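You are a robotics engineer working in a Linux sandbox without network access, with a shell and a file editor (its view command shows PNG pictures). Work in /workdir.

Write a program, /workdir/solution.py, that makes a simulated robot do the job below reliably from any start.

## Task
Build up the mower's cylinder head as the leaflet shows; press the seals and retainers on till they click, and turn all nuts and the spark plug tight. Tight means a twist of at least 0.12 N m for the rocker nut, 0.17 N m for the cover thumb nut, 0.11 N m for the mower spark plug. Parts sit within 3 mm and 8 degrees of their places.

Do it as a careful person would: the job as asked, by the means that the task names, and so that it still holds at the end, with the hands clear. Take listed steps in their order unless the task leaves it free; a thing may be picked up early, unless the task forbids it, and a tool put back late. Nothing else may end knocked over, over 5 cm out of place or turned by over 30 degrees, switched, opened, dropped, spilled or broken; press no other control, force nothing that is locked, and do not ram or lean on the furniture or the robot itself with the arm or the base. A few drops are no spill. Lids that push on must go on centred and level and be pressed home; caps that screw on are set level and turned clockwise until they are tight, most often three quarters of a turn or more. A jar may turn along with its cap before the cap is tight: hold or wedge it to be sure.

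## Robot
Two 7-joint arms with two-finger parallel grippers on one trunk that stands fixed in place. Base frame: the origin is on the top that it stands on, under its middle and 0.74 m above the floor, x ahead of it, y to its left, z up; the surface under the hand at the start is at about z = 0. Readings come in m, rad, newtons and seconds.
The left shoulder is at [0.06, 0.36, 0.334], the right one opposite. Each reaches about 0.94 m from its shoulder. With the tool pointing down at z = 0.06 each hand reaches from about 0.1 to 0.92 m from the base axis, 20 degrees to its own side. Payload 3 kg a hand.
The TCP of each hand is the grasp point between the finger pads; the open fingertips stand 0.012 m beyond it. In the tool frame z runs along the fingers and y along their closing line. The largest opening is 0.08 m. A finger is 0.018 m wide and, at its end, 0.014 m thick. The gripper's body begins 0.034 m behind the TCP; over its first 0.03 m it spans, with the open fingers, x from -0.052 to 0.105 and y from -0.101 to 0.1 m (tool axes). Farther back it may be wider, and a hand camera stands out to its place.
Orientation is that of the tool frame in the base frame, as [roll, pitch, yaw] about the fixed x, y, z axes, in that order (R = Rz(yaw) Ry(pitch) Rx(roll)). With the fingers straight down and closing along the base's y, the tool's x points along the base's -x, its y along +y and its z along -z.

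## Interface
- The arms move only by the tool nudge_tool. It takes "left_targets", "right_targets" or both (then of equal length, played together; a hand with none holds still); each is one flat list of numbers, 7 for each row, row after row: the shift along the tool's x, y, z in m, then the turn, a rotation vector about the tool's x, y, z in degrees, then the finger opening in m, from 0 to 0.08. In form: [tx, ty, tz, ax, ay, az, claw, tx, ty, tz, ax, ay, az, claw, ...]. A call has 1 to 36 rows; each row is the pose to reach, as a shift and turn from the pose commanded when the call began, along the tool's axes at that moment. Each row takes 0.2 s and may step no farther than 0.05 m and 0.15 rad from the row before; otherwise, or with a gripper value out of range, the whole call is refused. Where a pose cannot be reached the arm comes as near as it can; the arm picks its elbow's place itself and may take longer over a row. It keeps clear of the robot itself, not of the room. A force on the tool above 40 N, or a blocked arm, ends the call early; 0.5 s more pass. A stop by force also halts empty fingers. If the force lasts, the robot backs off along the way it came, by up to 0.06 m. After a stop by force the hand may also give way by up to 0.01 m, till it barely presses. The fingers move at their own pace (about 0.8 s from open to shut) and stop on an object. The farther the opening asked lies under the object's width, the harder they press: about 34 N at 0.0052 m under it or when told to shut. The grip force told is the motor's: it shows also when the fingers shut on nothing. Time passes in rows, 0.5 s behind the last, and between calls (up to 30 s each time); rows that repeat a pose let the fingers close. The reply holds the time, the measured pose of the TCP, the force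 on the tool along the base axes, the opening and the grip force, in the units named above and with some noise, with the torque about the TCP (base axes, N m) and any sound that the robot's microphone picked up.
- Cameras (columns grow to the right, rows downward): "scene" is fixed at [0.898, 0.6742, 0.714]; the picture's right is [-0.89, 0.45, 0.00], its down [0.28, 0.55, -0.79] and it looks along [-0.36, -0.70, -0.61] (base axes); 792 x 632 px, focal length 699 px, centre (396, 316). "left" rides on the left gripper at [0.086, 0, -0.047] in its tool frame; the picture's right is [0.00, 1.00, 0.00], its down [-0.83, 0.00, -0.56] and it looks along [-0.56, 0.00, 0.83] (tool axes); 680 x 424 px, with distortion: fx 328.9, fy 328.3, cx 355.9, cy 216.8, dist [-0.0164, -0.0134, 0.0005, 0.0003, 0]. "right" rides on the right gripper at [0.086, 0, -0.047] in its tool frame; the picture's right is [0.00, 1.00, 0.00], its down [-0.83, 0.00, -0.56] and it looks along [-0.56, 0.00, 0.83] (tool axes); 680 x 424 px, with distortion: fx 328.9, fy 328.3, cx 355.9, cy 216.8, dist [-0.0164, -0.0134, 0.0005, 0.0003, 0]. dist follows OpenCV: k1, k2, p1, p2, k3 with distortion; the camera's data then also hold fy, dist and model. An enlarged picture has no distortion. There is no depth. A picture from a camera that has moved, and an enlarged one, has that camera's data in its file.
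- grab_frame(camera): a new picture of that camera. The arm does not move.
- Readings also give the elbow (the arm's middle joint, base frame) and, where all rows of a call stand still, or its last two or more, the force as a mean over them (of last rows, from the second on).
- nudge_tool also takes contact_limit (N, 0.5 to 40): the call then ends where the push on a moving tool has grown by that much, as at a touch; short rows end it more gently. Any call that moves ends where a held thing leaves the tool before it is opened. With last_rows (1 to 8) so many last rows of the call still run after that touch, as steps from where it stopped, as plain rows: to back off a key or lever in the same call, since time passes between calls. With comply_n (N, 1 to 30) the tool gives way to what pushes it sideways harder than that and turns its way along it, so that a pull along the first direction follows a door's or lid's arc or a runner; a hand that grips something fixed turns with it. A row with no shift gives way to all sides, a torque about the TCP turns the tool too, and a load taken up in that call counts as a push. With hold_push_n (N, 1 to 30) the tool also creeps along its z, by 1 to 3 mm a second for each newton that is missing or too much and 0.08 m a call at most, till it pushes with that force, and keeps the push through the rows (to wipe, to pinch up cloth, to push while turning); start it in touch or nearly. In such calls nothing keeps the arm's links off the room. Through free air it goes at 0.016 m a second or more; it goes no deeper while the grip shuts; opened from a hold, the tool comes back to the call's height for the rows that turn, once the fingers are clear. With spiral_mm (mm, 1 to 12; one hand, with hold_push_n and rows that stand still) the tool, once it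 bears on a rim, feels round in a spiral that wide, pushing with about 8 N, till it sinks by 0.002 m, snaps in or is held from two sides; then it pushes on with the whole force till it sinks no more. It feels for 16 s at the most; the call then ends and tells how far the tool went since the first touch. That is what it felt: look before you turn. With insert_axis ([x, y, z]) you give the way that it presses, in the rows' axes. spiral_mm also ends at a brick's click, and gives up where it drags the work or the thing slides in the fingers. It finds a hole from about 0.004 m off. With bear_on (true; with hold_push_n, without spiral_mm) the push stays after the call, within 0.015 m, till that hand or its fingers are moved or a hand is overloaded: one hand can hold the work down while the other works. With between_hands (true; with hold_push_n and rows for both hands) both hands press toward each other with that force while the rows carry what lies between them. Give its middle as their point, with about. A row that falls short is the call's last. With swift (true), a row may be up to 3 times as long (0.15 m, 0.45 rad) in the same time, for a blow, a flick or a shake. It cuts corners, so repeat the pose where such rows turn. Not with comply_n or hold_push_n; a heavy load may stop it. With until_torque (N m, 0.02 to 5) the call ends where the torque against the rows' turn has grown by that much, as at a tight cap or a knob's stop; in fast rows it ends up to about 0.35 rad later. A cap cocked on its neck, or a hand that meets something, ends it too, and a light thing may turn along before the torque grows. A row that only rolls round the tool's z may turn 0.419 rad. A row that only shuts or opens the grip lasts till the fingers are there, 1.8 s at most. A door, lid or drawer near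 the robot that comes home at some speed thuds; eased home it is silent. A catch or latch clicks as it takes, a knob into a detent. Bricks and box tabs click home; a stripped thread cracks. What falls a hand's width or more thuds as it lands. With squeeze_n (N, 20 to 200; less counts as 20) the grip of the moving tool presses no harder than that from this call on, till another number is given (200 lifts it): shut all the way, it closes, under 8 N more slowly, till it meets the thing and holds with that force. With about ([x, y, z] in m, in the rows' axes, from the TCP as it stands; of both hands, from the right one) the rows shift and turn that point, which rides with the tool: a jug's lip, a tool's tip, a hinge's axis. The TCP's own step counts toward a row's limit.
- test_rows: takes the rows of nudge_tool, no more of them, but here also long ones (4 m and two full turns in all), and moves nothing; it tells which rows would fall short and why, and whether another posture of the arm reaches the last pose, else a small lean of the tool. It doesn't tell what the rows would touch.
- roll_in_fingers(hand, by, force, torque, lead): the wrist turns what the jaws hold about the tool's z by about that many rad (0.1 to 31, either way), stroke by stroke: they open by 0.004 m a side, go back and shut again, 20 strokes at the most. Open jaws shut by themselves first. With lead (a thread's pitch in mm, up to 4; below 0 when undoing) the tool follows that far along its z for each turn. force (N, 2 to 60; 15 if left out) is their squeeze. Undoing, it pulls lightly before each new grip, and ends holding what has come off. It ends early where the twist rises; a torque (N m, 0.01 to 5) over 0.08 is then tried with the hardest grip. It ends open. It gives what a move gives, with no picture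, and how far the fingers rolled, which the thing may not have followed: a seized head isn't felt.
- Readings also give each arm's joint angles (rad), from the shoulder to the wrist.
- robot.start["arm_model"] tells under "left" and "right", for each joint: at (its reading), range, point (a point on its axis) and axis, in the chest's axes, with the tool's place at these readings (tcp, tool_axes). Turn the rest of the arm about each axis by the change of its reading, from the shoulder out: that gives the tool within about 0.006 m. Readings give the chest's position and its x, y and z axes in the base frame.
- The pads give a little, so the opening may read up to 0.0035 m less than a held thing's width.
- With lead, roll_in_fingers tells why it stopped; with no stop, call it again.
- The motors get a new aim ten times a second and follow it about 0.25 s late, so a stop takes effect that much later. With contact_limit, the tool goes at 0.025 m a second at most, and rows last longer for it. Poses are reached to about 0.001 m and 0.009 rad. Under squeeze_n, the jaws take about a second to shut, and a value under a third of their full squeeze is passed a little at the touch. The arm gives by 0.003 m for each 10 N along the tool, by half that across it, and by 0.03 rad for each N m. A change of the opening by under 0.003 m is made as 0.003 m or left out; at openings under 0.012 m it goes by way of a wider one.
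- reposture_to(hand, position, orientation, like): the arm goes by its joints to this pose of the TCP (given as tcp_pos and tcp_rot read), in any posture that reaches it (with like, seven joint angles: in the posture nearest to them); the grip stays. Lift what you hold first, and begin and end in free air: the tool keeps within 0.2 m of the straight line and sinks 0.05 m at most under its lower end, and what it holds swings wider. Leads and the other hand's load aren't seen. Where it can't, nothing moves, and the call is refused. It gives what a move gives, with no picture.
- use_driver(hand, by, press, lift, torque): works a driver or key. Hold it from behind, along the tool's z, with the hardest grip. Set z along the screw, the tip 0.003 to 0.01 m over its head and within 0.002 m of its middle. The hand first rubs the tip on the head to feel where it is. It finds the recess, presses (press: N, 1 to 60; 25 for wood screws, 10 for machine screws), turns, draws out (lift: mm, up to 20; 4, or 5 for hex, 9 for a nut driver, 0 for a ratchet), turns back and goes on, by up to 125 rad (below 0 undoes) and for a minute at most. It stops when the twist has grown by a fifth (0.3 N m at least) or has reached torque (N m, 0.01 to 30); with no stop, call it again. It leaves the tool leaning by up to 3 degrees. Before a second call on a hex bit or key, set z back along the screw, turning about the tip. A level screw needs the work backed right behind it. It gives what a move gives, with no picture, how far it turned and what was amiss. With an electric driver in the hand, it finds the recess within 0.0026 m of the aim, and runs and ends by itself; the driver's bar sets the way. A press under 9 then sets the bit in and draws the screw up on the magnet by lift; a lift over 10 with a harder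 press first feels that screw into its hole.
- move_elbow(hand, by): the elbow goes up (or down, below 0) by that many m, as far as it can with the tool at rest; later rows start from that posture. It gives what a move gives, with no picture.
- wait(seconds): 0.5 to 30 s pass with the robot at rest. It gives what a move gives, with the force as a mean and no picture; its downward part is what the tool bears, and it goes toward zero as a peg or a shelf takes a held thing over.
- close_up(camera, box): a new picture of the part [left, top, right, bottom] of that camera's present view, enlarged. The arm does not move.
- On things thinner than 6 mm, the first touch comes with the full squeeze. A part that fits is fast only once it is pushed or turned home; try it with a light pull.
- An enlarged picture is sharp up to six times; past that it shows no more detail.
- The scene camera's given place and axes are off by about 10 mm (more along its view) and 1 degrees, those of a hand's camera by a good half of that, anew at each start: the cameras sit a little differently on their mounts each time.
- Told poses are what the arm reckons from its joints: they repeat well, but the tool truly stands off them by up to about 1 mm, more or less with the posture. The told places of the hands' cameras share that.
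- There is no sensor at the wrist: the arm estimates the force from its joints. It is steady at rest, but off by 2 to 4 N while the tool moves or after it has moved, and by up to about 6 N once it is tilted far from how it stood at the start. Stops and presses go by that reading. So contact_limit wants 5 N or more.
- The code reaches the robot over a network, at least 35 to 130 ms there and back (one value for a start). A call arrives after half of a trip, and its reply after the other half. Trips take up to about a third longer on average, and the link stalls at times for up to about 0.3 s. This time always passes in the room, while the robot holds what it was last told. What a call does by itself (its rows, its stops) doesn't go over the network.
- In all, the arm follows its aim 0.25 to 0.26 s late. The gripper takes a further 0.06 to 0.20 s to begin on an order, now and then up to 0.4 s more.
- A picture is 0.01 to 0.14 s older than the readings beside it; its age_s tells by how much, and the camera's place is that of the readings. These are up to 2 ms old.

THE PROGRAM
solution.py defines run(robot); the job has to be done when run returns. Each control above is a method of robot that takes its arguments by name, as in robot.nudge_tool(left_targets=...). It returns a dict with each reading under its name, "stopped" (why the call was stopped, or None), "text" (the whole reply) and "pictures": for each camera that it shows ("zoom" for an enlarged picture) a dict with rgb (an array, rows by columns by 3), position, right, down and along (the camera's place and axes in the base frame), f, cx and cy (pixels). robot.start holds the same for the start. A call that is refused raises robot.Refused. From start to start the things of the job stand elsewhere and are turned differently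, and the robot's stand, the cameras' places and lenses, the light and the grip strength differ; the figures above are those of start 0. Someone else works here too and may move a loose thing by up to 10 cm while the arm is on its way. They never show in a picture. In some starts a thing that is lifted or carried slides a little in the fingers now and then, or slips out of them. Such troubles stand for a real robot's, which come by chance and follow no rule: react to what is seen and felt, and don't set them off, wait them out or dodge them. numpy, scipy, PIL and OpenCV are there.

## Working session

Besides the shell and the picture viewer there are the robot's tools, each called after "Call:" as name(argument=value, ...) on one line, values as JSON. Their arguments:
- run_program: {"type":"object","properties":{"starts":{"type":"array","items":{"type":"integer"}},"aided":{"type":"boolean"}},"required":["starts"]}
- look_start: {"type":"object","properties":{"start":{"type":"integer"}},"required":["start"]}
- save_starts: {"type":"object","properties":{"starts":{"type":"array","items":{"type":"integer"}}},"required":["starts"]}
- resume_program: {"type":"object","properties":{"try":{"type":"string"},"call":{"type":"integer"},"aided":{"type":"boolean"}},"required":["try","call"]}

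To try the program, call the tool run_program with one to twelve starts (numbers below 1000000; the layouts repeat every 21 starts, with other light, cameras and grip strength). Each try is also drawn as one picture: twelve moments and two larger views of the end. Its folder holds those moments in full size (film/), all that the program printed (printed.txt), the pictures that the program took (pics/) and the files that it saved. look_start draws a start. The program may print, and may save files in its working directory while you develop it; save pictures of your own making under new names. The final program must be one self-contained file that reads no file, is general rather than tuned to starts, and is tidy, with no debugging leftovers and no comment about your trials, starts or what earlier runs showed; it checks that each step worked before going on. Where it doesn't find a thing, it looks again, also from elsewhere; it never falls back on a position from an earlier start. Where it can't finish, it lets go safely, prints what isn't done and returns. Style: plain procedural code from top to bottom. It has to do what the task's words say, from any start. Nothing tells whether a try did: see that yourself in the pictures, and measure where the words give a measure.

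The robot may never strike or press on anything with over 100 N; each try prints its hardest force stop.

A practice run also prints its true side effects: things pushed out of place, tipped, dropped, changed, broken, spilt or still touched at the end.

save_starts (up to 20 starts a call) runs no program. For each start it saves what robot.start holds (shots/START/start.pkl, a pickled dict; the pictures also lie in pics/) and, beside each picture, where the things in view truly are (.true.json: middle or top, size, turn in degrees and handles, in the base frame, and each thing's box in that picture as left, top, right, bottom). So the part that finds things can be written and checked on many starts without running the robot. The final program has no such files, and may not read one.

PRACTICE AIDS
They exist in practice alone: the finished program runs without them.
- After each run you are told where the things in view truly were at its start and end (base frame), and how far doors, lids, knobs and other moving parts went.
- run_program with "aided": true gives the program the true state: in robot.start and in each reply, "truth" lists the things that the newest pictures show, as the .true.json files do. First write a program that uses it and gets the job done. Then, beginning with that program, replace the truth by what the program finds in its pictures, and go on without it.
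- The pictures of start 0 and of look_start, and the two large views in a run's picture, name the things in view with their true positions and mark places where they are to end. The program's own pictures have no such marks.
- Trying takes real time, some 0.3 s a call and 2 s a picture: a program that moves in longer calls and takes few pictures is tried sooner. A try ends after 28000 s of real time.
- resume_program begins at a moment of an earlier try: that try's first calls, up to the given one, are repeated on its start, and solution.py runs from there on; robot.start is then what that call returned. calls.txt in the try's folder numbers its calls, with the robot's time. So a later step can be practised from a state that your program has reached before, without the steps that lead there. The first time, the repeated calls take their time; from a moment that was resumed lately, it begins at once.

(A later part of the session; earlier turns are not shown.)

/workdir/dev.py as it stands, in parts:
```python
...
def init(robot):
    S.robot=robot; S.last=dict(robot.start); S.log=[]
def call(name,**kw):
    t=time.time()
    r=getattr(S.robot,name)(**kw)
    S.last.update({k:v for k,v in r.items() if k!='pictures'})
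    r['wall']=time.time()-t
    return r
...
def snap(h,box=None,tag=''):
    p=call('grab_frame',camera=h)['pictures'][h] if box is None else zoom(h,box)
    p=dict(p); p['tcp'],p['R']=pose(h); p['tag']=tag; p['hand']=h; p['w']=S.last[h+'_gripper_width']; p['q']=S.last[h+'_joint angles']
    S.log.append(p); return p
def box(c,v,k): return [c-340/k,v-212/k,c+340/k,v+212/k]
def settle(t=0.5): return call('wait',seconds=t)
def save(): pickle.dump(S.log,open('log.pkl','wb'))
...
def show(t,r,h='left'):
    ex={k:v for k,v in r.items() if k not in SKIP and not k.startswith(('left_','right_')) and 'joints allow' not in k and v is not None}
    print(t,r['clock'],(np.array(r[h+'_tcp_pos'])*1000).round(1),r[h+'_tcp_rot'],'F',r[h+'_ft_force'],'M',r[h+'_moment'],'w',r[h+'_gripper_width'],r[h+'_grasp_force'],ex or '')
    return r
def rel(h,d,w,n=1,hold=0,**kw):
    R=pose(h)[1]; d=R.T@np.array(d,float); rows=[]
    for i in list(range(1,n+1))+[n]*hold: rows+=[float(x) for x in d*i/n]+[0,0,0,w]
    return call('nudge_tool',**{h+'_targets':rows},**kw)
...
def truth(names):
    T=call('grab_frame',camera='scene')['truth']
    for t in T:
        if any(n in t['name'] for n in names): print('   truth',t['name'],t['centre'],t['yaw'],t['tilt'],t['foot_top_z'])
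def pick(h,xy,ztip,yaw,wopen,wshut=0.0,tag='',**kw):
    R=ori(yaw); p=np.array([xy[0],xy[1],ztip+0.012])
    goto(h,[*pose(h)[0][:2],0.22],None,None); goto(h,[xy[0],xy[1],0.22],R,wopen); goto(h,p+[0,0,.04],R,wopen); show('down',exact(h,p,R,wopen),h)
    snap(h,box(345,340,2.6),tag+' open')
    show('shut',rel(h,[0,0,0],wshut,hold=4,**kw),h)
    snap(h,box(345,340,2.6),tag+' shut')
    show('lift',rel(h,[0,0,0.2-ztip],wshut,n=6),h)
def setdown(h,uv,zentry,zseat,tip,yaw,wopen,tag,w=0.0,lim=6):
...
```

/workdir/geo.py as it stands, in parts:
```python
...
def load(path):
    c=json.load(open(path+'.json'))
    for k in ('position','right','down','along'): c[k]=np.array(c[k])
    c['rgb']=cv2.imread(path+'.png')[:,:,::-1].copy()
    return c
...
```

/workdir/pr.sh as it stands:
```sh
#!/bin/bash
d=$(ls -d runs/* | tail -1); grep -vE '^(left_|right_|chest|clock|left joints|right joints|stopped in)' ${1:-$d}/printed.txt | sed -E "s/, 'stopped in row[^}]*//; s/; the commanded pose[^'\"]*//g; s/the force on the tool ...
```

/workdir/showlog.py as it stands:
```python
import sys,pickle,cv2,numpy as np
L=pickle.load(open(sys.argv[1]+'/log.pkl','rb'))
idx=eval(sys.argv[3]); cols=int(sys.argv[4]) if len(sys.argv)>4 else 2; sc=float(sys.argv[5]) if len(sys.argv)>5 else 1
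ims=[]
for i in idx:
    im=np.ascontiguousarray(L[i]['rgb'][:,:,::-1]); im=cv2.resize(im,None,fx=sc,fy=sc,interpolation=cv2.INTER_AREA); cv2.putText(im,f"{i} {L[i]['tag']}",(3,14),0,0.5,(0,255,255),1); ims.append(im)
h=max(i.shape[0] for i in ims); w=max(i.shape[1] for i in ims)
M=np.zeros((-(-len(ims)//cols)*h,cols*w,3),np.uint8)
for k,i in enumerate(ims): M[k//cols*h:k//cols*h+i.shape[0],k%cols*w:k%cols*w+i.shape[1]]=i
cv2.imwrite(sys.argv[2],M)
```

View /workdir/start0/pics/000_scene.png

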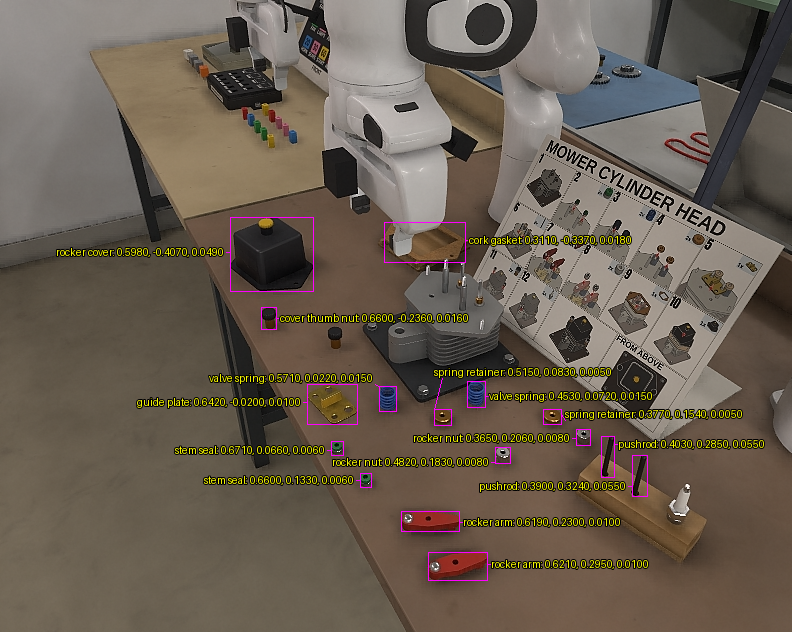

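View /workdir/runs/008_start0/film.png

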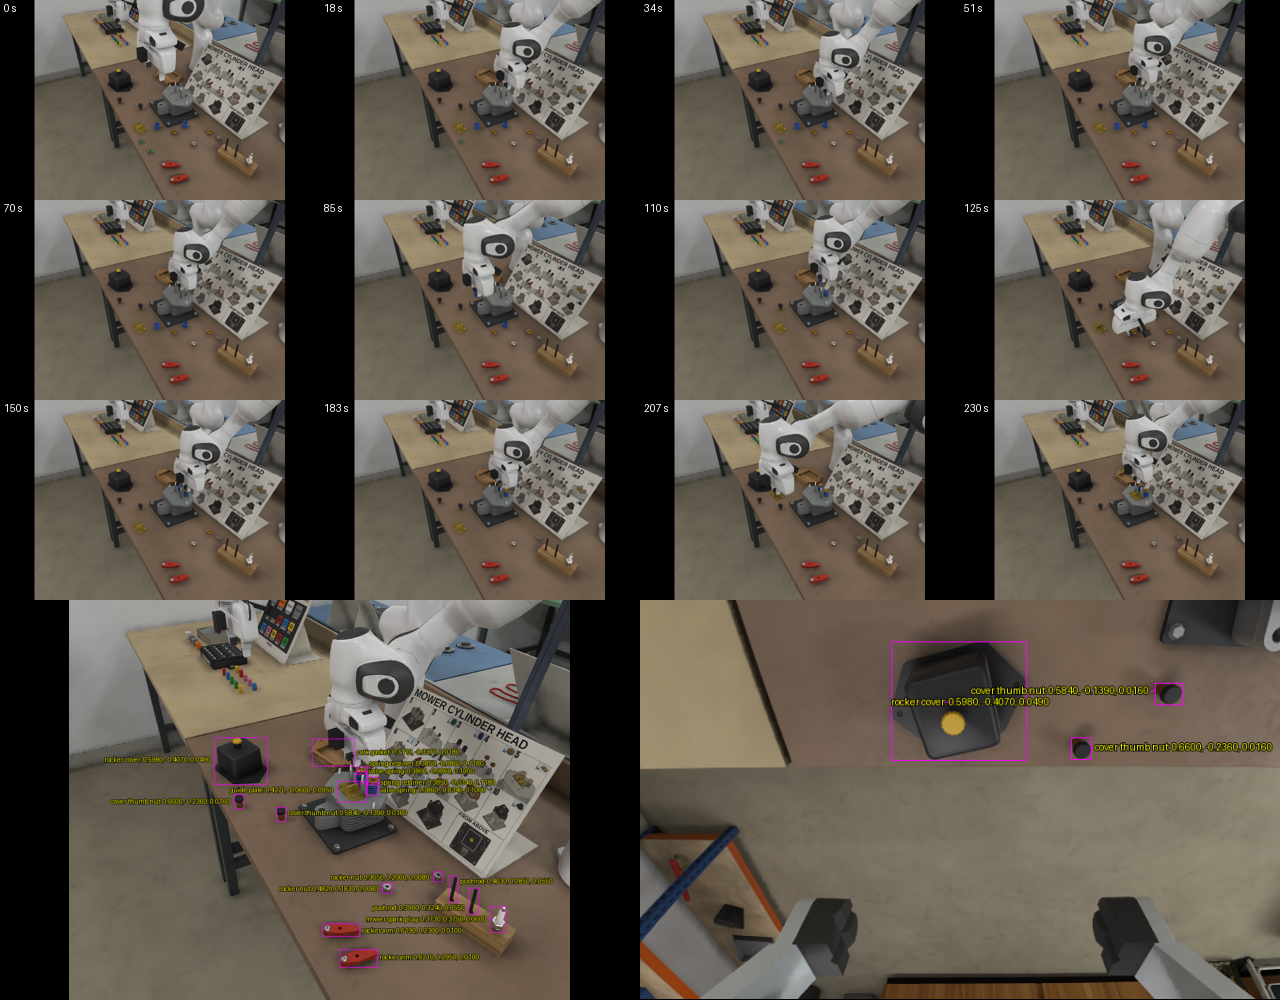

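```bash
cd /workdir; tail -5 runs/008_start0/calls.txt | cut -c1-200; python3 -c "
import pickle
L=pickle.load(open('runs/008_start0/log.pkl','rb'))
print([(i,p['tag']) for i,p in enumerate(L)])
L=pickle.load(open('runs/004_start0/log.pkl','rb'))
print([(i,p['tag']) for i,p in enumerate(L)])
"
```

```text
180 226.7 s nudge_tool
181 228.1 s nudge_tool
182 229.3 s nudge_tool
183 229.4 s grab_frame
184 229.5 s grab_frame
[(0, 'seal open'), (1, 'seal shut'), (2, 'seal hover'), (3, 'seal desc'), (4, 'seal touch'), (5, 'seal open'), (6, 'seal shut'), (7, 'seal hover'), (8, 'seal desc'), (9, 'seal touch'), (10, 'spring open'), (11, 'spring shut'), (12, 'spring hover'), (13, 'spring desc'), (14, 'spring open'), (15, 'spring shut'), (16, 'spring hover'), (17, 'spring desc'), (18, 'ret open'), (19, 'ret shut'), (20, 'ret hover'), (21, 'ret desc'), (22, 'ret touch'), (23, 'ret open'), (24, 'ret shut'), (25, 'ret hover'), (26, 'ret desc'), (27, 'ret touch'), (28, 'plate open'), (29, 'plate shut'), (30, 'plate hover'), (31, 'plate desc'), (32, 'end')]
[(0, 'head'), (1, 'head'), (2, 'head'), (3, 'head'), (4, 'head'), (5, 'head'), (6, 'head'), (7, 'head'), (8, 'head'), (9, 'head'), (10, 'head'), (11, 'head'), (12, 'head'), (13, 'head'), (14, 'head'), (15, 'head'), (16, 'head'), (17, 'head'), (18, 'head'), (19, 'head'), (20, 'fingers'), (21, 'fingers'), (22, 'fingers'), (23, 'fingers'), (24, 'fingers'), (25, 'seal'), (26, 'seal'), (27, 'spring'), (28, 'spring'), (29, 'plate'), (30, 'plate'), (31, 'ret'), (32, 'ret'), (33, 'nut'), (34, 'nut'), (35, 'rocker'), (36, 'rocker'), (37, 'rack'), (38, 'rack'), (39, 'rack'), (40, 'cover'), (41, 'cover'), (42, 'cover'), (43, 'cover'), (44, 'gasket'), (45, 'gasket'), (46, 'gasket'), (47, 'gasket'), (48, 'thumb'), (49, 'thumb'), (50, 'thumb'), (51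, 'thumb'), (52, 'head'), (53, 'head'), (54, 'head'), (55, 'head')]
```

```bash
cd /workdir; python3 showlog.py runs/008_start0 pics/a.png "[0,1,2,3,12,13,18,19,20,21,29,30]" 3 0.75; python3 showlog.py runs/008_start0 pics/b.png "[31,32]" 2 1
```

```text
(no output)
```

View /workdir/pics/a.png

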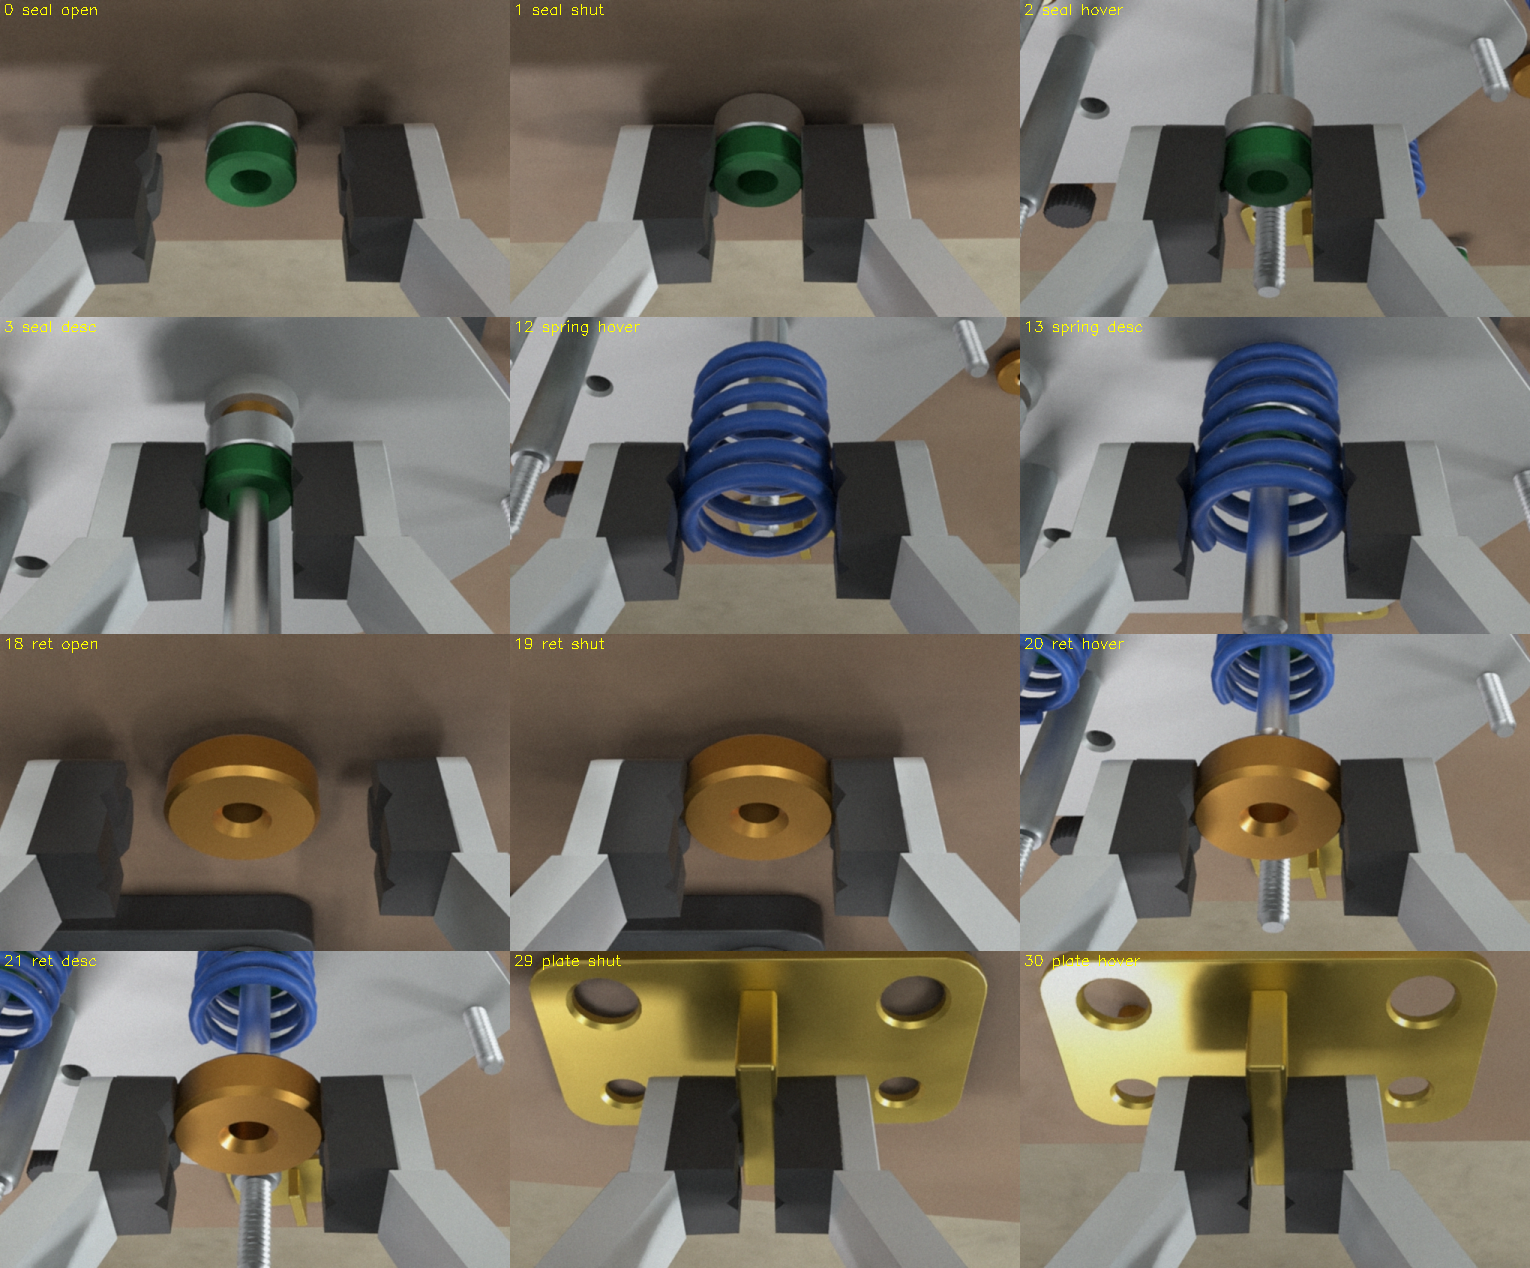

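View /workdir/pics/b.png

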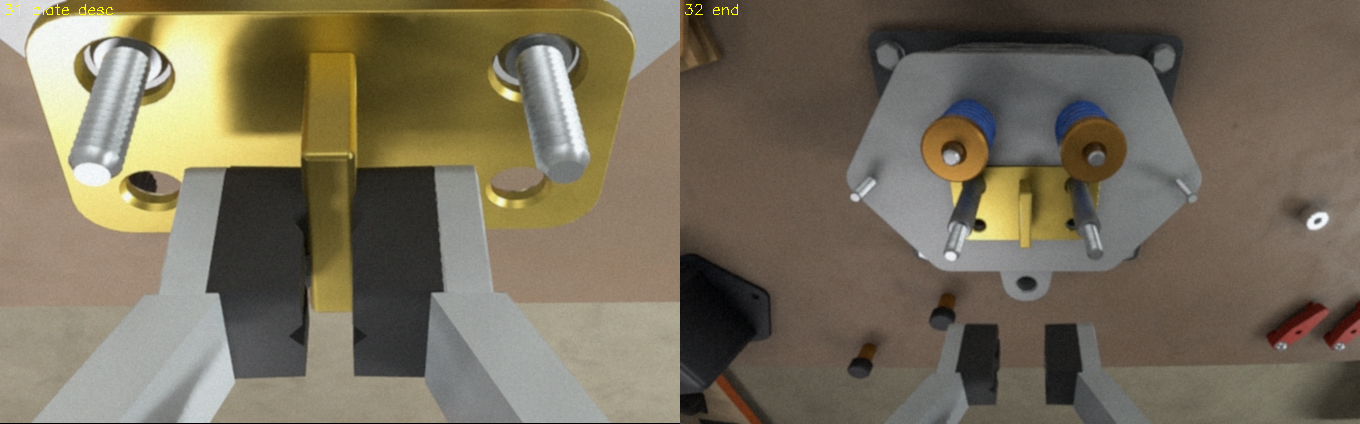

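```bash
cd /workdir; cat > solution.py <<'E'
import sys; sys.path.insert(0,'/workdir')
from dev import *
def run(robot):
    init(robot)
    show('w',settle())
    h='left'
    for xy,v in [((.4053,.2840),-.026),((.3921,.3237),.026)]:
        pick(h,xy,0.086,0,0.02,tag='rod'); snap(h,box(345,280,1.6),'rod held')
        setdown(h,(.024,v),.004,-.060,.078,0,.014,'rod'); rel(h,[0,0,.07],.014,n=3)
        truth(['pushrod'])
    snap(h,box(345,200,2),'rods')
    for xy,yaw,v in [((.62208,.22861),np.degrees(-.476),-.026)]:
        pick(h,xy,0.005,yaw,0.034,tag='rocker'); snap(h,box(345,300,1.6),'rocker held')
        setdown(h,(0,v),.061,.036,.0043,0,.030,'rocker'); rel(h,[0,0,.07],.030,n=3)
        truth(['rocker arm'])
    snap(h,box(345,200,2),'rocker')
    pick(h,(.4822,.1825),0.005,-30,0.034,tag='nut')
    setdown(h,(0,-.026),.061,.056,.0043,0,0,'nut')
    truth(['rocker nut'])
    save()
E
```

```text
(no output)
```

Call:
resume_program(try="008_start0", call=184, aided=true)

```text
start 0: the program crashed; ended at 309 s after 57 calls; force stops 2, the hardest at 40 N; side effects: head rocker0 is still touched; picture: runs/009_start0/film.png
truly, at the start (base frame, m): valve spring middle [0.571, 0.022, 0.015], turned 83.0 degrees; pushrod middle [0.403, 0.285, 0.055], turned 108.0 degrees; rocker arm middle [0.619, 0.23, 0.01], turned 62.0 degrees; valve spring middle [0.453, 0.072, 0.015], turned 70.0 degrees; pushrod middle [0.39, 0.324, 0.055], turned 108.0 degrees; rocker arm middle [0.621, 0.295, 0.01], turned 77.0 degrees; guide plate middle [0.642, -0.02, 0.01], turned 99.0 degrees; cork gasket middle [0.311, -0.337, 0.018], turned 101.0 degrees; rocker cover middle [0.598, -0.407, 0.049], turned 104.0 degrees; stem seal middle [0.66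, 0.133, 0.006], turned 95.0 degrees; spring retainer middle [0.377, 0.154, 0.005], turned 66.0 degrees; rocker nut middle [0.365, 0.206, 0.008], turned 77.0 degrees; cover thumb nut middle [0.66, -0.236, 0.016], turned 109.0 degrees; stem seal middle [0.671, 0.066, 0.006], turned 78.0 degrees; spring retainer middle [0.515, 0.083, 0.005], turned 119.0 degrees; rocker nut middle [0.482, 0.183, 0.008], turned 67.0 degrees
truly, at the end (base frame, m): valve spring middle [0.386, -0.034, 0.1], turned 83.0 degrees; rocker arm middle [0.621, 0.23, 0.205], turned 62.0 degrees; valve spring middle [0.386, -0.086, 0.1], turned 160.0 degrees; rocker arm middle [0.621, 0.295, 0.01], turned 77.0 degrees; guide plate middle [0.427, -0.06, 0.095], turned 90.0 degrees; cork gasket middle [0.311, -0.337, 0.018], turned 101.0 degrees; rocker cover middle [0.598, -0.407, 0.049], turned 104.0 degrees; spring retainer middle [0.385, -0.086, 0.118], turned 144.0 degrees; rocker nut middle [0.365, 0.206, 0.008], turned 77.0 degrees; cover thumb nut middle [0.66, -0.236, 0.016], turned 109.0 degrees; spring retainer middle [0.385, -0.034, 0.118], turned -144.0 degrees; rocker nut middle [0.482, 0.183, 0.008], turned 67.0 degrees; cover thumb nut middle [0.584, -0.139, 0.016], turned 64.0 degrees; mower spark plug middle [0.373, 0.375, 0.06], turned 108.0 degrees; drilled block middle [0.386, 0.333, 0.018], turned 108.0 degrees; ribbed board middle [0.311, -0.337, 0.008], turned 101.0 degrees
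w lies on the row's line, as far along as the tool got"}
   bottom at -50.6
spiral 293.9 [438.  -34.1 124.2] [-3.138, 0.002, -3.136] F [0.6, -0.9, -0.1] M [0.38, -0.11, 0.14] w 0.0053 34.1 {'stopped': 'stopped in row 3 (left hand): it sank and bears again, or is held from two sides; the commanded pose is now the measured one', 'the left tool went since the first touch': [-0.0023, 0.0005, -0.0006], 'stops so far': '2, the hardest at 40 N', 'stopped in row 3 (left hand)': 'it sank and bears again, or is held from two sides; the commanded pose is now the measured one'}
   bottom at -51.3
open 295.2 [437.7 -34.3 123.9] [-3.138, 0.002, -3.136] F [-1.3, -1.4, -0.2] M [0.33, -0.12, 0.15] w 0.014 0.1 {'stops so far': '2, the hardest at 40 N'}
   truth pushrod [0.439, -0.086, 0.082] 121.0 0 [0.035, 0.129]
   truth pushrod [0.438, -0.034, 0.082] 121.0 2 [0.035, 0.129]
down 304.7 [622.8 229.3  17.3] [3.141, 0.002, 2.665] F [-2.5, 0.7, -0.2] M [0.11, -0.33, 0.02] w 0.0339 0.1 {'stops so far': '2, the hardest at 40 N'}
shut 306.6 [622.8 229.3  17.3] [3.141, 0.003, 2.665] F [-2.7, 0.7, 0.0] M [0.05, -0.36, 0.02] w 0.0206 34.0 {'stops so far': '2, the hardest at 40 N'}
lift 308.6 [623.3 228.9 212.7] [3.141, -0.001, 2.665] F [-0.8, 0.5, -0.5] M [0.02, -0.17, 0.08] w 0.0206 34.2 {'stops so far': '2, the hardest at 40 N'}
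Traceback (most recent call last):
  File "solution.py", line 13, in run
    pick(h,xy,0.005,yaw,0.034,tag='rocker'); snap(h,box(345,300,1.6),'rocker held')
                                             ~~~~^^^^^^^^^^^^^^^^^^^^^^^^^^^^^^^^^^
  File "/workdir/dev.py", line 36, in snap
    p=call('grab_frame',camera=h)['pictures'][h] if box is None else zoom(h,box)
                                                                     ~~~~^^^^^^^
  File "/workdir/dev.py", line 32, in zoom
    return call('close_up',camera=cam,box=[float(b) for b in box])['pictures']['zoom']
           ~~~~^^^^^^^^^^^^^^^^^^^^^^^^^^^^^^^^^^^^^^^^^^^^^^^^^^^
  File "/workdir/dev.py", line 9, in call
    r=getattr(S.robot,name)(**kw)
Refused: 432.5 is not a number from 0 to 424
```

```bash
cd /workdir; ./pr.sh | head -40; grep -n . runs/009_start0/calls.txt | tail -12; ls runs/009_start0/pics
```

```text
w 230.6 [429.  -60.5 181.2] [3.131, -0.051, -3.126] F [-2.5, 0.0, -1.3] M [0.13, -0.2, 0.05] w 0.0143 0.0 {'stops so far': '2, the hardest at 40 N'}
down 238.2 [405.  284.5  98.1] [3.14, -0.005, -3.141] F [-1.6, -0.6, 0.6] M [0.19, -0.08, 0.18] w 0.0203 0.1 {'stops so far': '2, the hardest at 40 N'}
shut 240.2 [405.1 284.5  98.1] [3.14, -0.005, -3.141] F [-1.6, -0.6, 0.8] M [0.2, -0.11, 0.18] w 0.0053 34.1 {'stops so far': '2, the hardest at 40 N'}
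lift 242.1 [404.8 284.2 212.5] [3.14, -0.007, -3.141] F [-2.0, -0.3, -1.7] M [0.08, -0.24, -0.01] w 0.0053 33.6 {'stops so far': '2, the hardest at 40 N'}
hover 248.7 [440.  -86.2 184.2] [3.14, 0.003, 3.14] F [-0.9, -0.1, -1.0] M [0.09, -0.01, 0.11] w 0.0053 33.6 {'stops so far': '2, the hardest at 40 N'}
desc 252.2 [439.9 -86.1 125.1] [-3.141, 0.003, 3.14] F [-0.8, -1.2, 2.7] M [0.24, -0.08, 0.11] w 0.0053 33.9 {'stopped': "stopped in row 14 (left hand): CONTACT's line, as far along as the tool got", 'stops so far': '2, the hardest at 40 N'}
   bottom at -50.4
spiral 260.1 [438.1 -86.5 124.4] [3.138, 0.01, -3.139] F [0.3, -0.6, 1.2] M [0.36, -0.15, 0.05] w 0.0053 34.0 {'stopped': 'stopped in row 3 (left hand): it sank and bears again, or is held from two sides', 'the left tool went since the first touch': [-0.0023, 0.0004, -0.0007], 'stops so far': '2, the hardest at 40 N'}
   bottom at -51.1
open 261.4 [438.1 -86.5 124.4] [3.138, 0.01, -3.139] F [-1.1, -1.3, 0.5] M [0.3, -0.15, 0.04] w 0.014 0.0 {'stops so far': '2, the hardest at 40 N'}
   truth pushrod [0.439, -0.086, 0.082] 121.0 0 [0.035, 0.129]
   truth pushrod [0.39, 0.325, 0.055] 108.0 2 [0.008, 0.102]
down 272.1 [392.  323.4  97.9] [3.138, 0.0, 3.14] F [-1.9, 0.9, 0.5] M [0.12, -0.19, 0.15] w 0.0199 0.1 {'stops so far': '2, the hardest at 40 N'}
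shut 274.1 [392.  323.5  97.9] [3.138, 0.0, 3.14] F [-2.1, 1.6, 0.6] M [0.16, -0.18, 0.14] w 0.0053 34.6 {'stops so far': '2, the hardest at 40 N'}
lift 276.0 [392.3 323.6 211.7] [3.138, -0.002, 3.14] F [-1.7, 0.8, -1.1] M [0.01, -0.16, 0.06] w 0.0053 34.0 {'stops so far': '2, the hardest at 40 N'}
hover 282.4 [439.9 -33.8 183.7] [-3.14, 0.002, -3.14] F [-4.3, -0.8, 0.2] M [0.1, -0.54, 0.03] w 0.0053 34.3 {'stops so far': '2, the hardest at 40 N'}
desc 285.9 [439.9 -34.4 124.9] [3.141, 0.003, -3.14] F [-0.9, 0.2, 1.4] M [0.13, -0.28, 0.17] w 0.0049 33.9 {'stopped': "stopped in row 14 (left hand): CONTACT's line, as far along as the tool got", 'stops so far': '2, the hardest at 40 N'}
   bottom at -50.6
spiral 293.9 [438.  -34.1 124.2] [-3.138, 0.002, -3.136] F [0.6, -0.9, -0.1] M [0.38, -0.11, 0.14] w 0.0053 34.1 {'stopped': 'stopped in row 3 (left hand): it sank and bears again, or is held from two sides', 'the left tool went since the first touch': [-0.0023, 0.0005, -0.0006], 'stops so far': '2, the hardest at 40 N'}
   bottom at -51.3
open 295.2 [437.7 -34.3 123.9] [-3.138, 0.002, -3.136] F [-1.3, -1.4, -0.2] M [0.33, -0.12, 0.15] w 0.014 0.1 {'stops so far': '2, the hardest at 40 N'}
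   truth pushrod [0.439, -0.086, 0.082] 121.0 0 [0.035, 0.129]
   truth pushrod [0.438, -0.034, 0.082] 121.0 2 [0.035, 0.129]
down 304.7 [622.8 229.3  17.3] [3.141, 0.002, 2.665] F [-2.5, 0.7, -0.2] M [0.11, -0.33, 0.02] w 0.0339 0.1 {'stops so far': '2, the hardest at 40 N'}
shut 306.6 [622.8 229.3  17.3] [3.141, 0.003, 2.665] F [-2.7, 0.7, 0.0] M [0.05, -0.36, 0.02] w 0.0206 34.0 {'stops so far': '2, the hardest at 40 N'}
lift 308.6 [623.3 228.9 212.7] [3.141, -0.001, 2.665] F [-0.8, 0.5, -0.5] M [0.02, -0.17, 0.08] w 0.0206 34.2 {'stops so far': '2, the hardest at 40 N'}
Traceback (most recent call last):
  File "solution.py", line 13, in run
    pick(h,xy,0.005,yaw,0.034,tag='rocker'); snap(h,box(345,300,1.6),'rocker held')
                                             ~~~~^^^^^^^^^^^^^^^^^^^^^^^^^^^^^^^^^^
  File "/workdir/dev.py", line 36, in snap
    p=call('grab_frame',camera=h)['pictures'][h] if box is None else zoom(h,box)
                                                                     ~~~~^^^^^^^
  File "/workdir/dev.py", line 32, in zoom
    return call('close_up',camera=cam,box=[float(b) for b in box])['pictures']['zoom']
           ~~~~^^^^^^^^^^^^^^^^^^^^^^^^^^^^^^^^^^^^^^^^^^^^^^^^^^^
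229:229 296.7 s grab_frame
230:230 296.8 s close_up
231:231 297.5 s nudge_tool
232:232 299.8 s nudge_tool
233:233 301.2 s nudge_tool
234:234 302.4 s nudge_tool
235:235 303.6 s nudge_tool
236:236 304.7 s nudge_tool
237:237 304.8 s close_up
238:238 306.6 s nudge_tool
239:239 306.7 s close_up
240:240 308.6 s nudge_tool
216_left.json
216_left.png
224_zoom.json
224_zoom.png
227_zoom.json
227_zoom.png
229_zoom.json
229_zoom.png
234_zoom.json
234_zoom.png
236_zoom.json
236_zoom.png
241_scene.json
241_scene.png
248_zoom.json
248_zoom.png
250_zoom.json
250_zoom.png
252_zoom.json
252_zoom.png
258_zoom.json
258_zoom.png
260_zoom.json
260_zoom.png
265_scene.json
265_scene.png
266_zoom.json
266_zoom.png
273_zoom.json
273_zoom.png
275_zoom.json
275_zoom.png
```

```bash
cd /workdir; python3 - <<'E'
s=open('dev.py').read()
s=s.replace("def box(c,v,k): return [c-340/k,v-212/k,c+340/k,v+212/k]","def box(c,v,k):\n    c=min(max(c,340/k),680-340/k); v=min(max(v,212/k),424-212/k); return [max(0,c-340/k),max(0,v-212/k),min(680,c+340/k),min(424,v+212/k)]")
open('dev.py','w').write(s)
E
cat > solution.py <<'E'
import sys; sys.path.insert(0,'/workdir')
from dev import *
def run(robot):
    init(robot)
    h='left'
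    try:
        snap(h,box(345,300,1.6),'rocker held')
        setdown(h,(0,-.026),.061,.040,.0043,0,.030,'rocker'); rel(h,[0,0,.07],.030,n=3)
        truth(['rocker arm'])
        snap(h,box(345,200,2),'rocker')
        pick(h,(.4822,.1825),0.005,-30,0.034,tag='nut')
        setdown(h,(0,-.026),.061,.056,.0043,0,0,'nut')
        truth(['rocker nut'])
    finally: save()
E
```

```text
(no output)
```

Call:
resume_program(try="009_start0", call=240, aided=true)

```text
start 0: the program ran to its end; ended at 348 s after 31 calls; force stops 0; side effects: head pivot1 is still touched; picture: runs/010_start0/film.png
truly, at the start (base frame, m): valve spring middle [0.571, 0.022, 0.015], turned 83.0 degrees; pushrod middle [0.403, 0.285, 0.055], turned 108.0 degrees; rocker arm middle [0.619, 0.23, 0.01], turned 62.0 degrees; valve spring middle [0.453, 0.072, 0.015], turned 70.0 degrees; pushrod middle [0.39, 0.324, 0.055], turned 108.0 degrees; rocker arm middle [0.621, 0.295, 0.01], turned 77.0 degrees; guide plate middle [0.642, -0.02, 0.01], turned 99.0 degrees; cork gasket middle [0.311, -0.337, 0.018], turned 101.0 degrees; rocker cover middle [0.598, -0.407, 0.049], turned 104.0 degrees; stem seal middle [0.66, 0.133, 0.006], turned 95.0 degrees; spring retainer middle [0.377, 0.154, 0.005], turned 66.0 degrees; rocker nut middle [0.365, 0.206, 0.008], turned 77.0 degrees; cover thumb nut middle [0.66, -0.236, 0.016], turned 109.0 degrees; stem seal middle [0.671, 0.066, 0.006], turned 78.0 degrees; spring retainer middle [0.515, 0.083, 0.005], turned 119.0 degrees; rocker nut middle [0.482, 0.183, 0.008], turned 67.0 degrees
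truly, at the end (base frame, m): valve spring middle [0.386, -0.034, 0.1], turned 83.0 degrees; pushrod middle [0.44, -0.086, 0.082], turned 121.0 degrees; rocker arm middle [0.413, -0.087, 0.134], turned 90.0 degrees; valve spring middle [0.386, -0.086, 0.1], turned 160.0 degrees; pushrod middle [0.438, -0.034, 0.082], turned 121.0 degrees; rocker arm middle [0.621, 0.295, 0.01], turned 77.0 degrees; guide plate middle [0.427, -0.06, 0.095], turned 90.0 degrees; cork gasket middle [0.311, -0.337, 0.018], turned 101.0 degrees; rocker cover middle [0.598, -0.407, 0.049], turned 104.0 degrees; spring retainer middle [0.385, -0.086, 0.118], turned 144.0 degrees; rocker nut middle [0.365, 0.206, 0.008], turned 77.0 degrees; cover thumb nut middle [0.66, -0.236, 0.016], turned 109.0 degrees; spring retainer middle [0.385, -0.034, 0.118], turned -144.0 degrees; rocker nut middle [0.415, -0.086, 0.152], turned 104.0 degrees; cover thumb nut middle [0.584, -0.139, 0.016], turned 64.0 degrees; mower spark plug middle [0.373, 0.375, 0.06], turned 108.0 degrees
38] F [-2.2, -0.2, 0.6] M [0.16, -0.22, 0.31] w 0.0206 33.9 {'stopped': "stopped in row 6 (left hand): the force on the tool changed by as much as was asked; the commanded pose now lies on the row's line, as far along as the tool got", 'stops so far': '2, the hardest at 40 N', 'stopped in row 6 (left hand)': "the force on the tool changed by as much as was asked; the commanded pose now lies on the row's line, as far along as the tool got"}
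   bottom at 39.5
open 318.5 [416.  -86.8 141.2] [-3.141, 0.002, -3.138] F [-1.8, -0.7, 0.3] M [0.16, -0.21, 0.3] w 0.0297 0.0 {'stops so far': '2, the hardest at 40 N'}
   truth rocker arm [0.413, -0.087, 0.134] 90.0 0 [0.124, 0.143]
   truth rocker arm [0.621, 0.295, 0.01] 77.0 0 [0.0, 0.019]
down 327.8 [482.5 182.1  17.3] [3.133, 0.007, 2.623] F [-1.6, -0.3, -0.7] M [0.18, -0.29, 0.07] w 0.0339 0.0 {'stops so far': '2, the hardest at 40 N'}
shut 329.8 [482.5 182.1  17.2] [3.133, 0.007, 2.623] F [-1.6, -0.4, -0.8] M [0.19, -0.29, 0.06] w 0.0171 33.6 {'stops so far': '2, the hardest at 40 N'}
lift 331.7 [482.1 182.8 212.5] [3.134, 0.007, 2.621] F [-0.8, 0.4, -1.2] M [0.04, -0.14, -0.04] w 0.0171 34.3 {'stops so far': '2, the hardest at 40 N'}
hover 337.4 [416.4 -85.5 166.9] [3.14, 0.005, -3.14] F [-1.6, -1.3, 0.2] M [0.21, -0.25, 0.09] w 0.0171 33.9 {'stops so far': '2, the hardest at 40 N'}
desc 338.7 [416.7 -86.1 162. ] [-3.142, 0.006, 3.138] F [-1.1, -0.9, 0.0] M [0.25, -0.05, 0.08] w 0.0164 34.4 {'stopped': "stopped in row 3 (left hand): the force on the tool changed by as much as was asked; the commanded pose now lies on the row's line, as far along as the tool got", 'stops so far': '2, the hardest at 40 N', 'stopped in row 3 (left hand)': "the force on the tool changed by as much as was asked; the commanded pose now lies on the row's line, as far along as the tool got"}
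   bottom at 60.2
spiral 347.4 [416.5 -86.1 161.1] [3.133, -0.005, -3.131] F [-2.3, -0.4, 0.8] M [0.29, -0.16, 0.04] w 0.0164 34.4 {'stopped': 'stopped in row 3 (left hand): it sank and bears again, or is held from two sides; the commanded pose is now the measured one', 'the left tool went since the first touch': [0.0001, 0.0, -0.0008], 'stops so far': '2, the hardest at 40 N', 'stopped in row 3 (left hand)': 'it sank and bears again, or is held from two sides; the commanded pose is now the measured one'}
   bottom at 59.3
   truth rocker nut [0.365, 0.206, 0.008] 77.0 0 [0.0, 0.015]
   truth rocker nut [0.415, -0.086, 0.152] 104.0 0 [0.145, 0.16]
```

```bash
cd /workdir; ./pr.sh | head -40; python3 showlog.py runs/010_start0 pics/a.png "range(8)" 3 0.75; tail -3 runs/010_start0/calls.txt
```

```text
hover 314.9 [415.8 -86.5 167.4] [-3.141, 0.002, -3.138] F [-1.7, 0.0, -1.4] M [0.04, -0.11, 0.19] w 0.0206 34.0 {'stops so far': '2, the hardest at 40 N'}
desc 317.0 [416.  -86.8 141.3] [-3.141, 0.002, -3.138] F [-2.2, -0.2, 0.6] M [0.16, -0.22, 0.31] w 0.0206 33.9 {'stopped': "stopped in row 6 (left hand): CONTACT's line, as far along as the tool got", 'stops so far': '2, the hardest at 40 N'}
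   bottom at 39.5
open 318.5 [416.  -86.8 141.2] [-3.141, 0.002, -3.138] F [-1.8, -0.7, 0.3] M [0.16, -0.21, 0.3] w 0.0297 0.0 {'stops so far': '2, the hardest at 40 N'}
   truth rocker arm [0.413, -0.087, 0.134] 90.0 0 [0.124, 0.143]
   truth rocker arm [0.621, 0.295, 0.01] 77.0 0 [0.0, 0.019]
down 327.8 [482.5 182.1  17.3] [3.133, 0.007, 2.623] F [-1.6, -0.3, -0.7] M [0.18, -0.29, 0.07] w 0.0339 0.0 {'stops so far': '2, the hardest at 40 N'}
shut 329.8 [482.5 182.1  17.2] [3.133, 0.007, 2.623] F [-1.6, -0.4, -0.8] M [0.19, -0.29, 0.06] w 0.0171 33.6 {'stops so far': '2, the hardest at 40 N'}
lift 331.7 [482.1 182.8 212.5] [3.134, 0.007, 2.621] F [-0.8, 0.4, -1.2] M [0.04, -0.14, -0.04] w 0.0171 34.3 {'stops so far': '2, the hardest at 40 N'}
hover 337.4 [416.4 -85.5 166.9] [3.14, 0.005, -3.14] F [-1.6, -1.3, 0.2] M [0.21, -0.25, 0.09] w 0.0171 33.9 {'stops so far': '2, the hardest at 40 N'}
desc 338.7 [416.7 -86.1 162. ] [-3.142, 0.006, 3.138] F [-1.1, -0.9, 0.0] M [0.25, -0.05, 0.08] w 0.0164 34.4 {'stopped': "stopped in row 3 (left hand): CONTACT's line, as far along as the tool got", 'stops so far': '2, the hardest at 40 N'}
   bottom at 60.2
spiral 347.4 [416.5 -86.1 161.1] [3.133, -0.005, -3.131] F [-2.3, -0.4, 0.8] M [0.29, -0.16, 0.04] w 0.0164 34.4 {'stopped': 'stopped in row 3 (left hand): it sank and bears again, or is held from two sides', 'the left tool went since the first touch': [0.0001, 0.0, -0.0008], 'stops so far': '2, the hardest at 40 N'}
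   bottom at 59.3
   truth rocker nut [0.365, 0.206, 0.008] 77.0 0 [0.0, 0.015]
   truth rocker nut [0.415, -0.086, 0.152] 104.0 0 [0.145, 0.16]
269 338.8 s close_up
270 347.4 s nudge_tool
271 347.5 s grab_frame
```

View /workdir/pics/a.png

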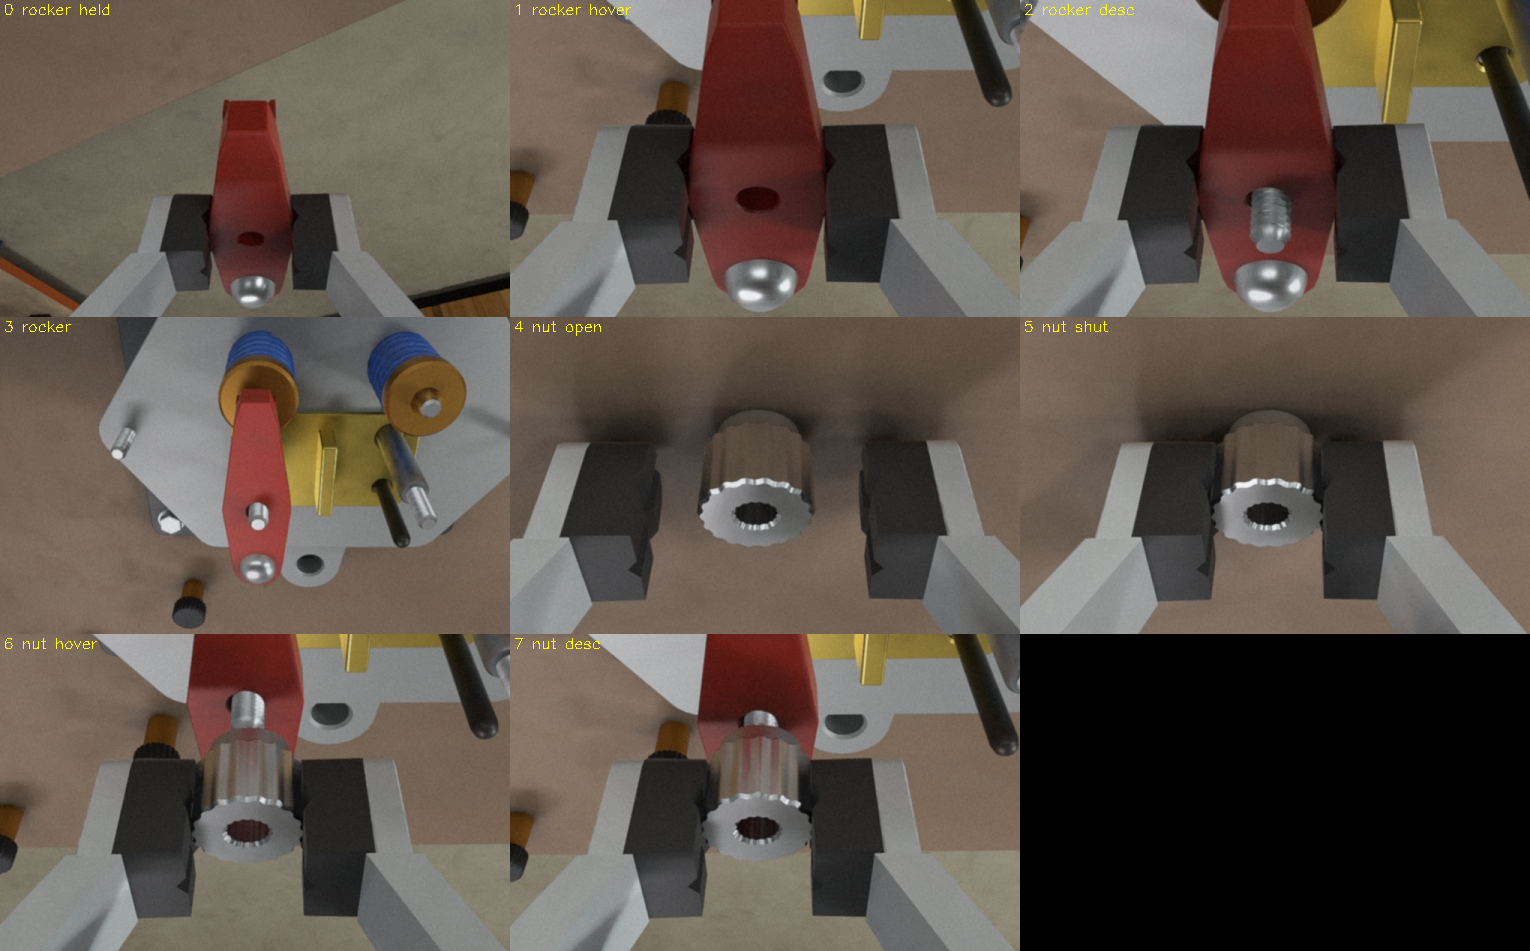

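```bash
cd /workdir; cat > solution.py <<'E'
import sys; sys.path.insert(0,'/workdir')
from dev import *
def run(robot):
    init(robot)
    h='left'
    try:
        show('w',settle())
        for i in range(5):
            r=show('roll',call('roll_in_fingers',hand=h,by=12.56,force=15,torque=0.2,lead=1.0)); print(r['wall'])
            if i==0: print(r['text'])
            truth(['rocker nut','rocker arm']); snap(h,box(345,340,2.6),'roll')
            if 'tight' in r['text'] or 'twist' in r['text']: print(r['text'])
    finally: save()
E
```

```text
(no output)
```

Call:
resume_program(try="010_start0", call=271, aided=true)

```text
start 0: the program ran to its end; ended at 596 s after 16 calls; force stops 0; side effects: none; picture: runs/011_start0/film.png
truly, at the start (base frame, m): valve spring middle [0.571, 0.022, 0.015], turned 83.0 degrees; pushrod middle [0.403, 0.285, 0.055], turned 108.0 degrees; rocker arm middle [0.619, 0.23, 0.01], turned 62.0 degrees; valve spring middle [0.453, 0.072, 0.015], turned 70.0 degrees; pushrod middle [0.39, 0.324, 0.055], turned 108.0 degrees; rocker arm middle [0.621, 0.295, 0.01], turned 77.0 degrees; guide plate middle [0.642, -0.02, 0.01], turned 99.0 degrees; cork gasket middle [0.311, -0.337, 0.018], turned 101.0 degrees; rocker cover middle [0.598, -0.407, 0.049], turned 104.0 degrees; stem seal middle [0.66, 0.133, 0.006], turned 95.0 degrees; spring retainer middle [0.377, 0.154, 0.005], turned 66.0 degrees; rocker nut middle [0.365, 0.206, 0.008], turned 77.0 degrees; cover thumb nut middle [0.66, -0.236, 0.016], turned 109.0 degrees; stem seal middle [0.671, 0.066, 0.006], turned 78.0 degrees; spring retainer middle [0.515, 0.083, 0.005], turned 119.0 degrees; rocker nut middle [0.482, 0.183, 0.008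], turned 67.0 degrees
truly, at the end (base frame, m): valve spring middle [0.386, -0.034, 0.1], turned 83.0 degrees; pushrod middle [0.44, -0.086, 0.082], turned 121.0 degrees; rocker arm middle [0.413, -0.086, 0.133], turned 89.0 degrees; valve spring middle [0.386, -0.086, 0.1], turned 160.0 degrees; pushrod middle [0.438, -0.034, 0.082], turned 121.0 degrees; rocker arm middle [0.621, 0.295, 0.01], turned 77.0 degrees; guide plate middle [0.427, -0.06, 0.095], turned 90.0 degrees; cork gasket middle [0.311, -0.337, 0.018], turned 101.0 degrees; rocker cover middle [0.598, -0.407, 0.049], turned 104.0 degrees; stem seal middle [0.385, -0.034, 0.097], turned 96.0 degrees; spring retainer middle [0.385, -0.086, 0.118], turned 144.0 degrees; rocker nut middle [0.365, 0.206, 0.008], turned 77.0 degrees; cover thumb nut middle [0.66, -0.236, 0.016], turned 109.0 degrees; spring retainer middle [0.385, -0.034, 0.118], turned -144.0 degrees; rocker nut middle [0.415, -0.086, 0.146], turned 168.0 degrees; cover thumb nut middle [0.584, -0.139, 0.016], turned 64.0 degrees
orce: [-1.22, -0.72, 1.67]
right_moment: [-0.04, -0.27, 0.02]
right_gripper_width: 0.0801
right_grasp_force: 0.1
right_joint angles: [-0.061, -0.145, 0.012, 2.147, 0.0, 1.138, -0.051]
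right_elbow: [0.096, -0.361, 0.6591]
chest position: [0.0, 0.0001, 0.3341]
chest axes: [[1.0, 0.0, 0.0], [0.0, 1.0, 0.0], [0.0, 0.0, 1.0]]
stops so far: 2, the hardest at 40 N
fingers rolled: 12.566
strokes: 5
   truth rocker arm [0.413, -0.087, 0.134] 90.0 0 [0.124, 0.143]
   truth rocker arm [0.621, 0.295, 0.01] 77.0 0 [0.0, 0.019]
   truth rocker nut [0.365, 0.206, 0.008] 77.0 0 [0.0, 0.015]
   truth rocker nut [0.415, -0.086, 0.15] 109.0 0 [0.143, 0.158]
roll 437.7 [414.7 -86.7 158.2] [-3.119, 0.002, 0.012] F [-1.6, 0.1, -0.3] M [0.06, -0.13, 0.18] w 0.0276 0.0 {'stops so far': '2, the hardest at 40 N', 'fingers rolled': 12.566, 'strokes': 6}
86.8724856376648
   truth rocker arm [0.413, -0.087, 0.134] 90.0 0 [0.124, 0.143]
   truth rocker arm [0.621, 0.295, 0.01] 77.0 0 [0.0, 0.019]
   truth rocker nut [0.365, 0.206, 0.008] 77.0 0 [0.0, 0.015]
   truth rocker nut [0.415, -0.086, 0.148] 109.0 0 [0.141, 0.156]
roll 487.3 [414.8 -86.3 157. ] [-3.11, 0.011, 0.011] F [-2.5, 0.3, -2.6] M [0.17, -0.39, 0.1] w 0.0269 0.1 {'stops so far': '2, the hardest at 40 N', 'fingers rolled': 12.566, 'strokes': 6}
110.56863403320312
   truth rocker arm [0.413, -0.087, 0.133] 90.0 0 [0.124, 0.143]
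   truth rocker arm [0.621, 0.295, 0.01] 77.0 0 [0.0, 0.019]
   truth rocker nut [0.365, 0.206, 0.008] 77.0 0 [0.0, 0.015]
   truth rocker nut [0.415, -0.086, 0.146] 172.0 0 [0.139, 0.154]
roll 541.4 [414.2 -86.6 161. ] [-3.098, 0.01, 0.01] F [-0.7, -0.3, -0.3] M [0.26, -0.15, 0.11] w 0.028 0.0 {'stops so far': '2, the hardest at 40 N', 'fingers rolled': 12.566, 'strokes': 6}
91.63690423965454
   truth rocker arm [0.413, -0.086, 0.133] 89.0 0 [0.124, 0.143]
   truth rocker arm [0.621, 0.295, 0.01] 77.0 0 [0.0, 0.019]
   truth rocker nut [0.365, 0.206, 0.008] 77.0 0 [0.0, 0.015]
   truth rocker nut [0.415, -0.086, 0.146] 170.0 0 [0.139, 0.154]
roll 596.0 [415.3 -87.1 163.8] [-3.094, 0.014, 0.011] F [-2.2, -1.8, -0.2] M [0.42, -0.37, 0.14] w 0.0276 0.1 {'stops so far': '2, the hardest at 40 N', 'fingers rolled': 12.566, 'strokes': 6}
87.15126299858093
   truth rocker arm [0.413, -0.086, 0.133] 89.0 0 [0.124, 0.143]
   truth rocker arm [0.621, 0.295, 0.01] 77.0 0 [0.0, 0.019]
   truth rocker nut [0.365, 0.206, 0.008] 77.0 0 [0.0, 0.015]
   truth rocker nut [0.415, -0.086, 0.146] 168.0 0 [0.139, 0.154]
```

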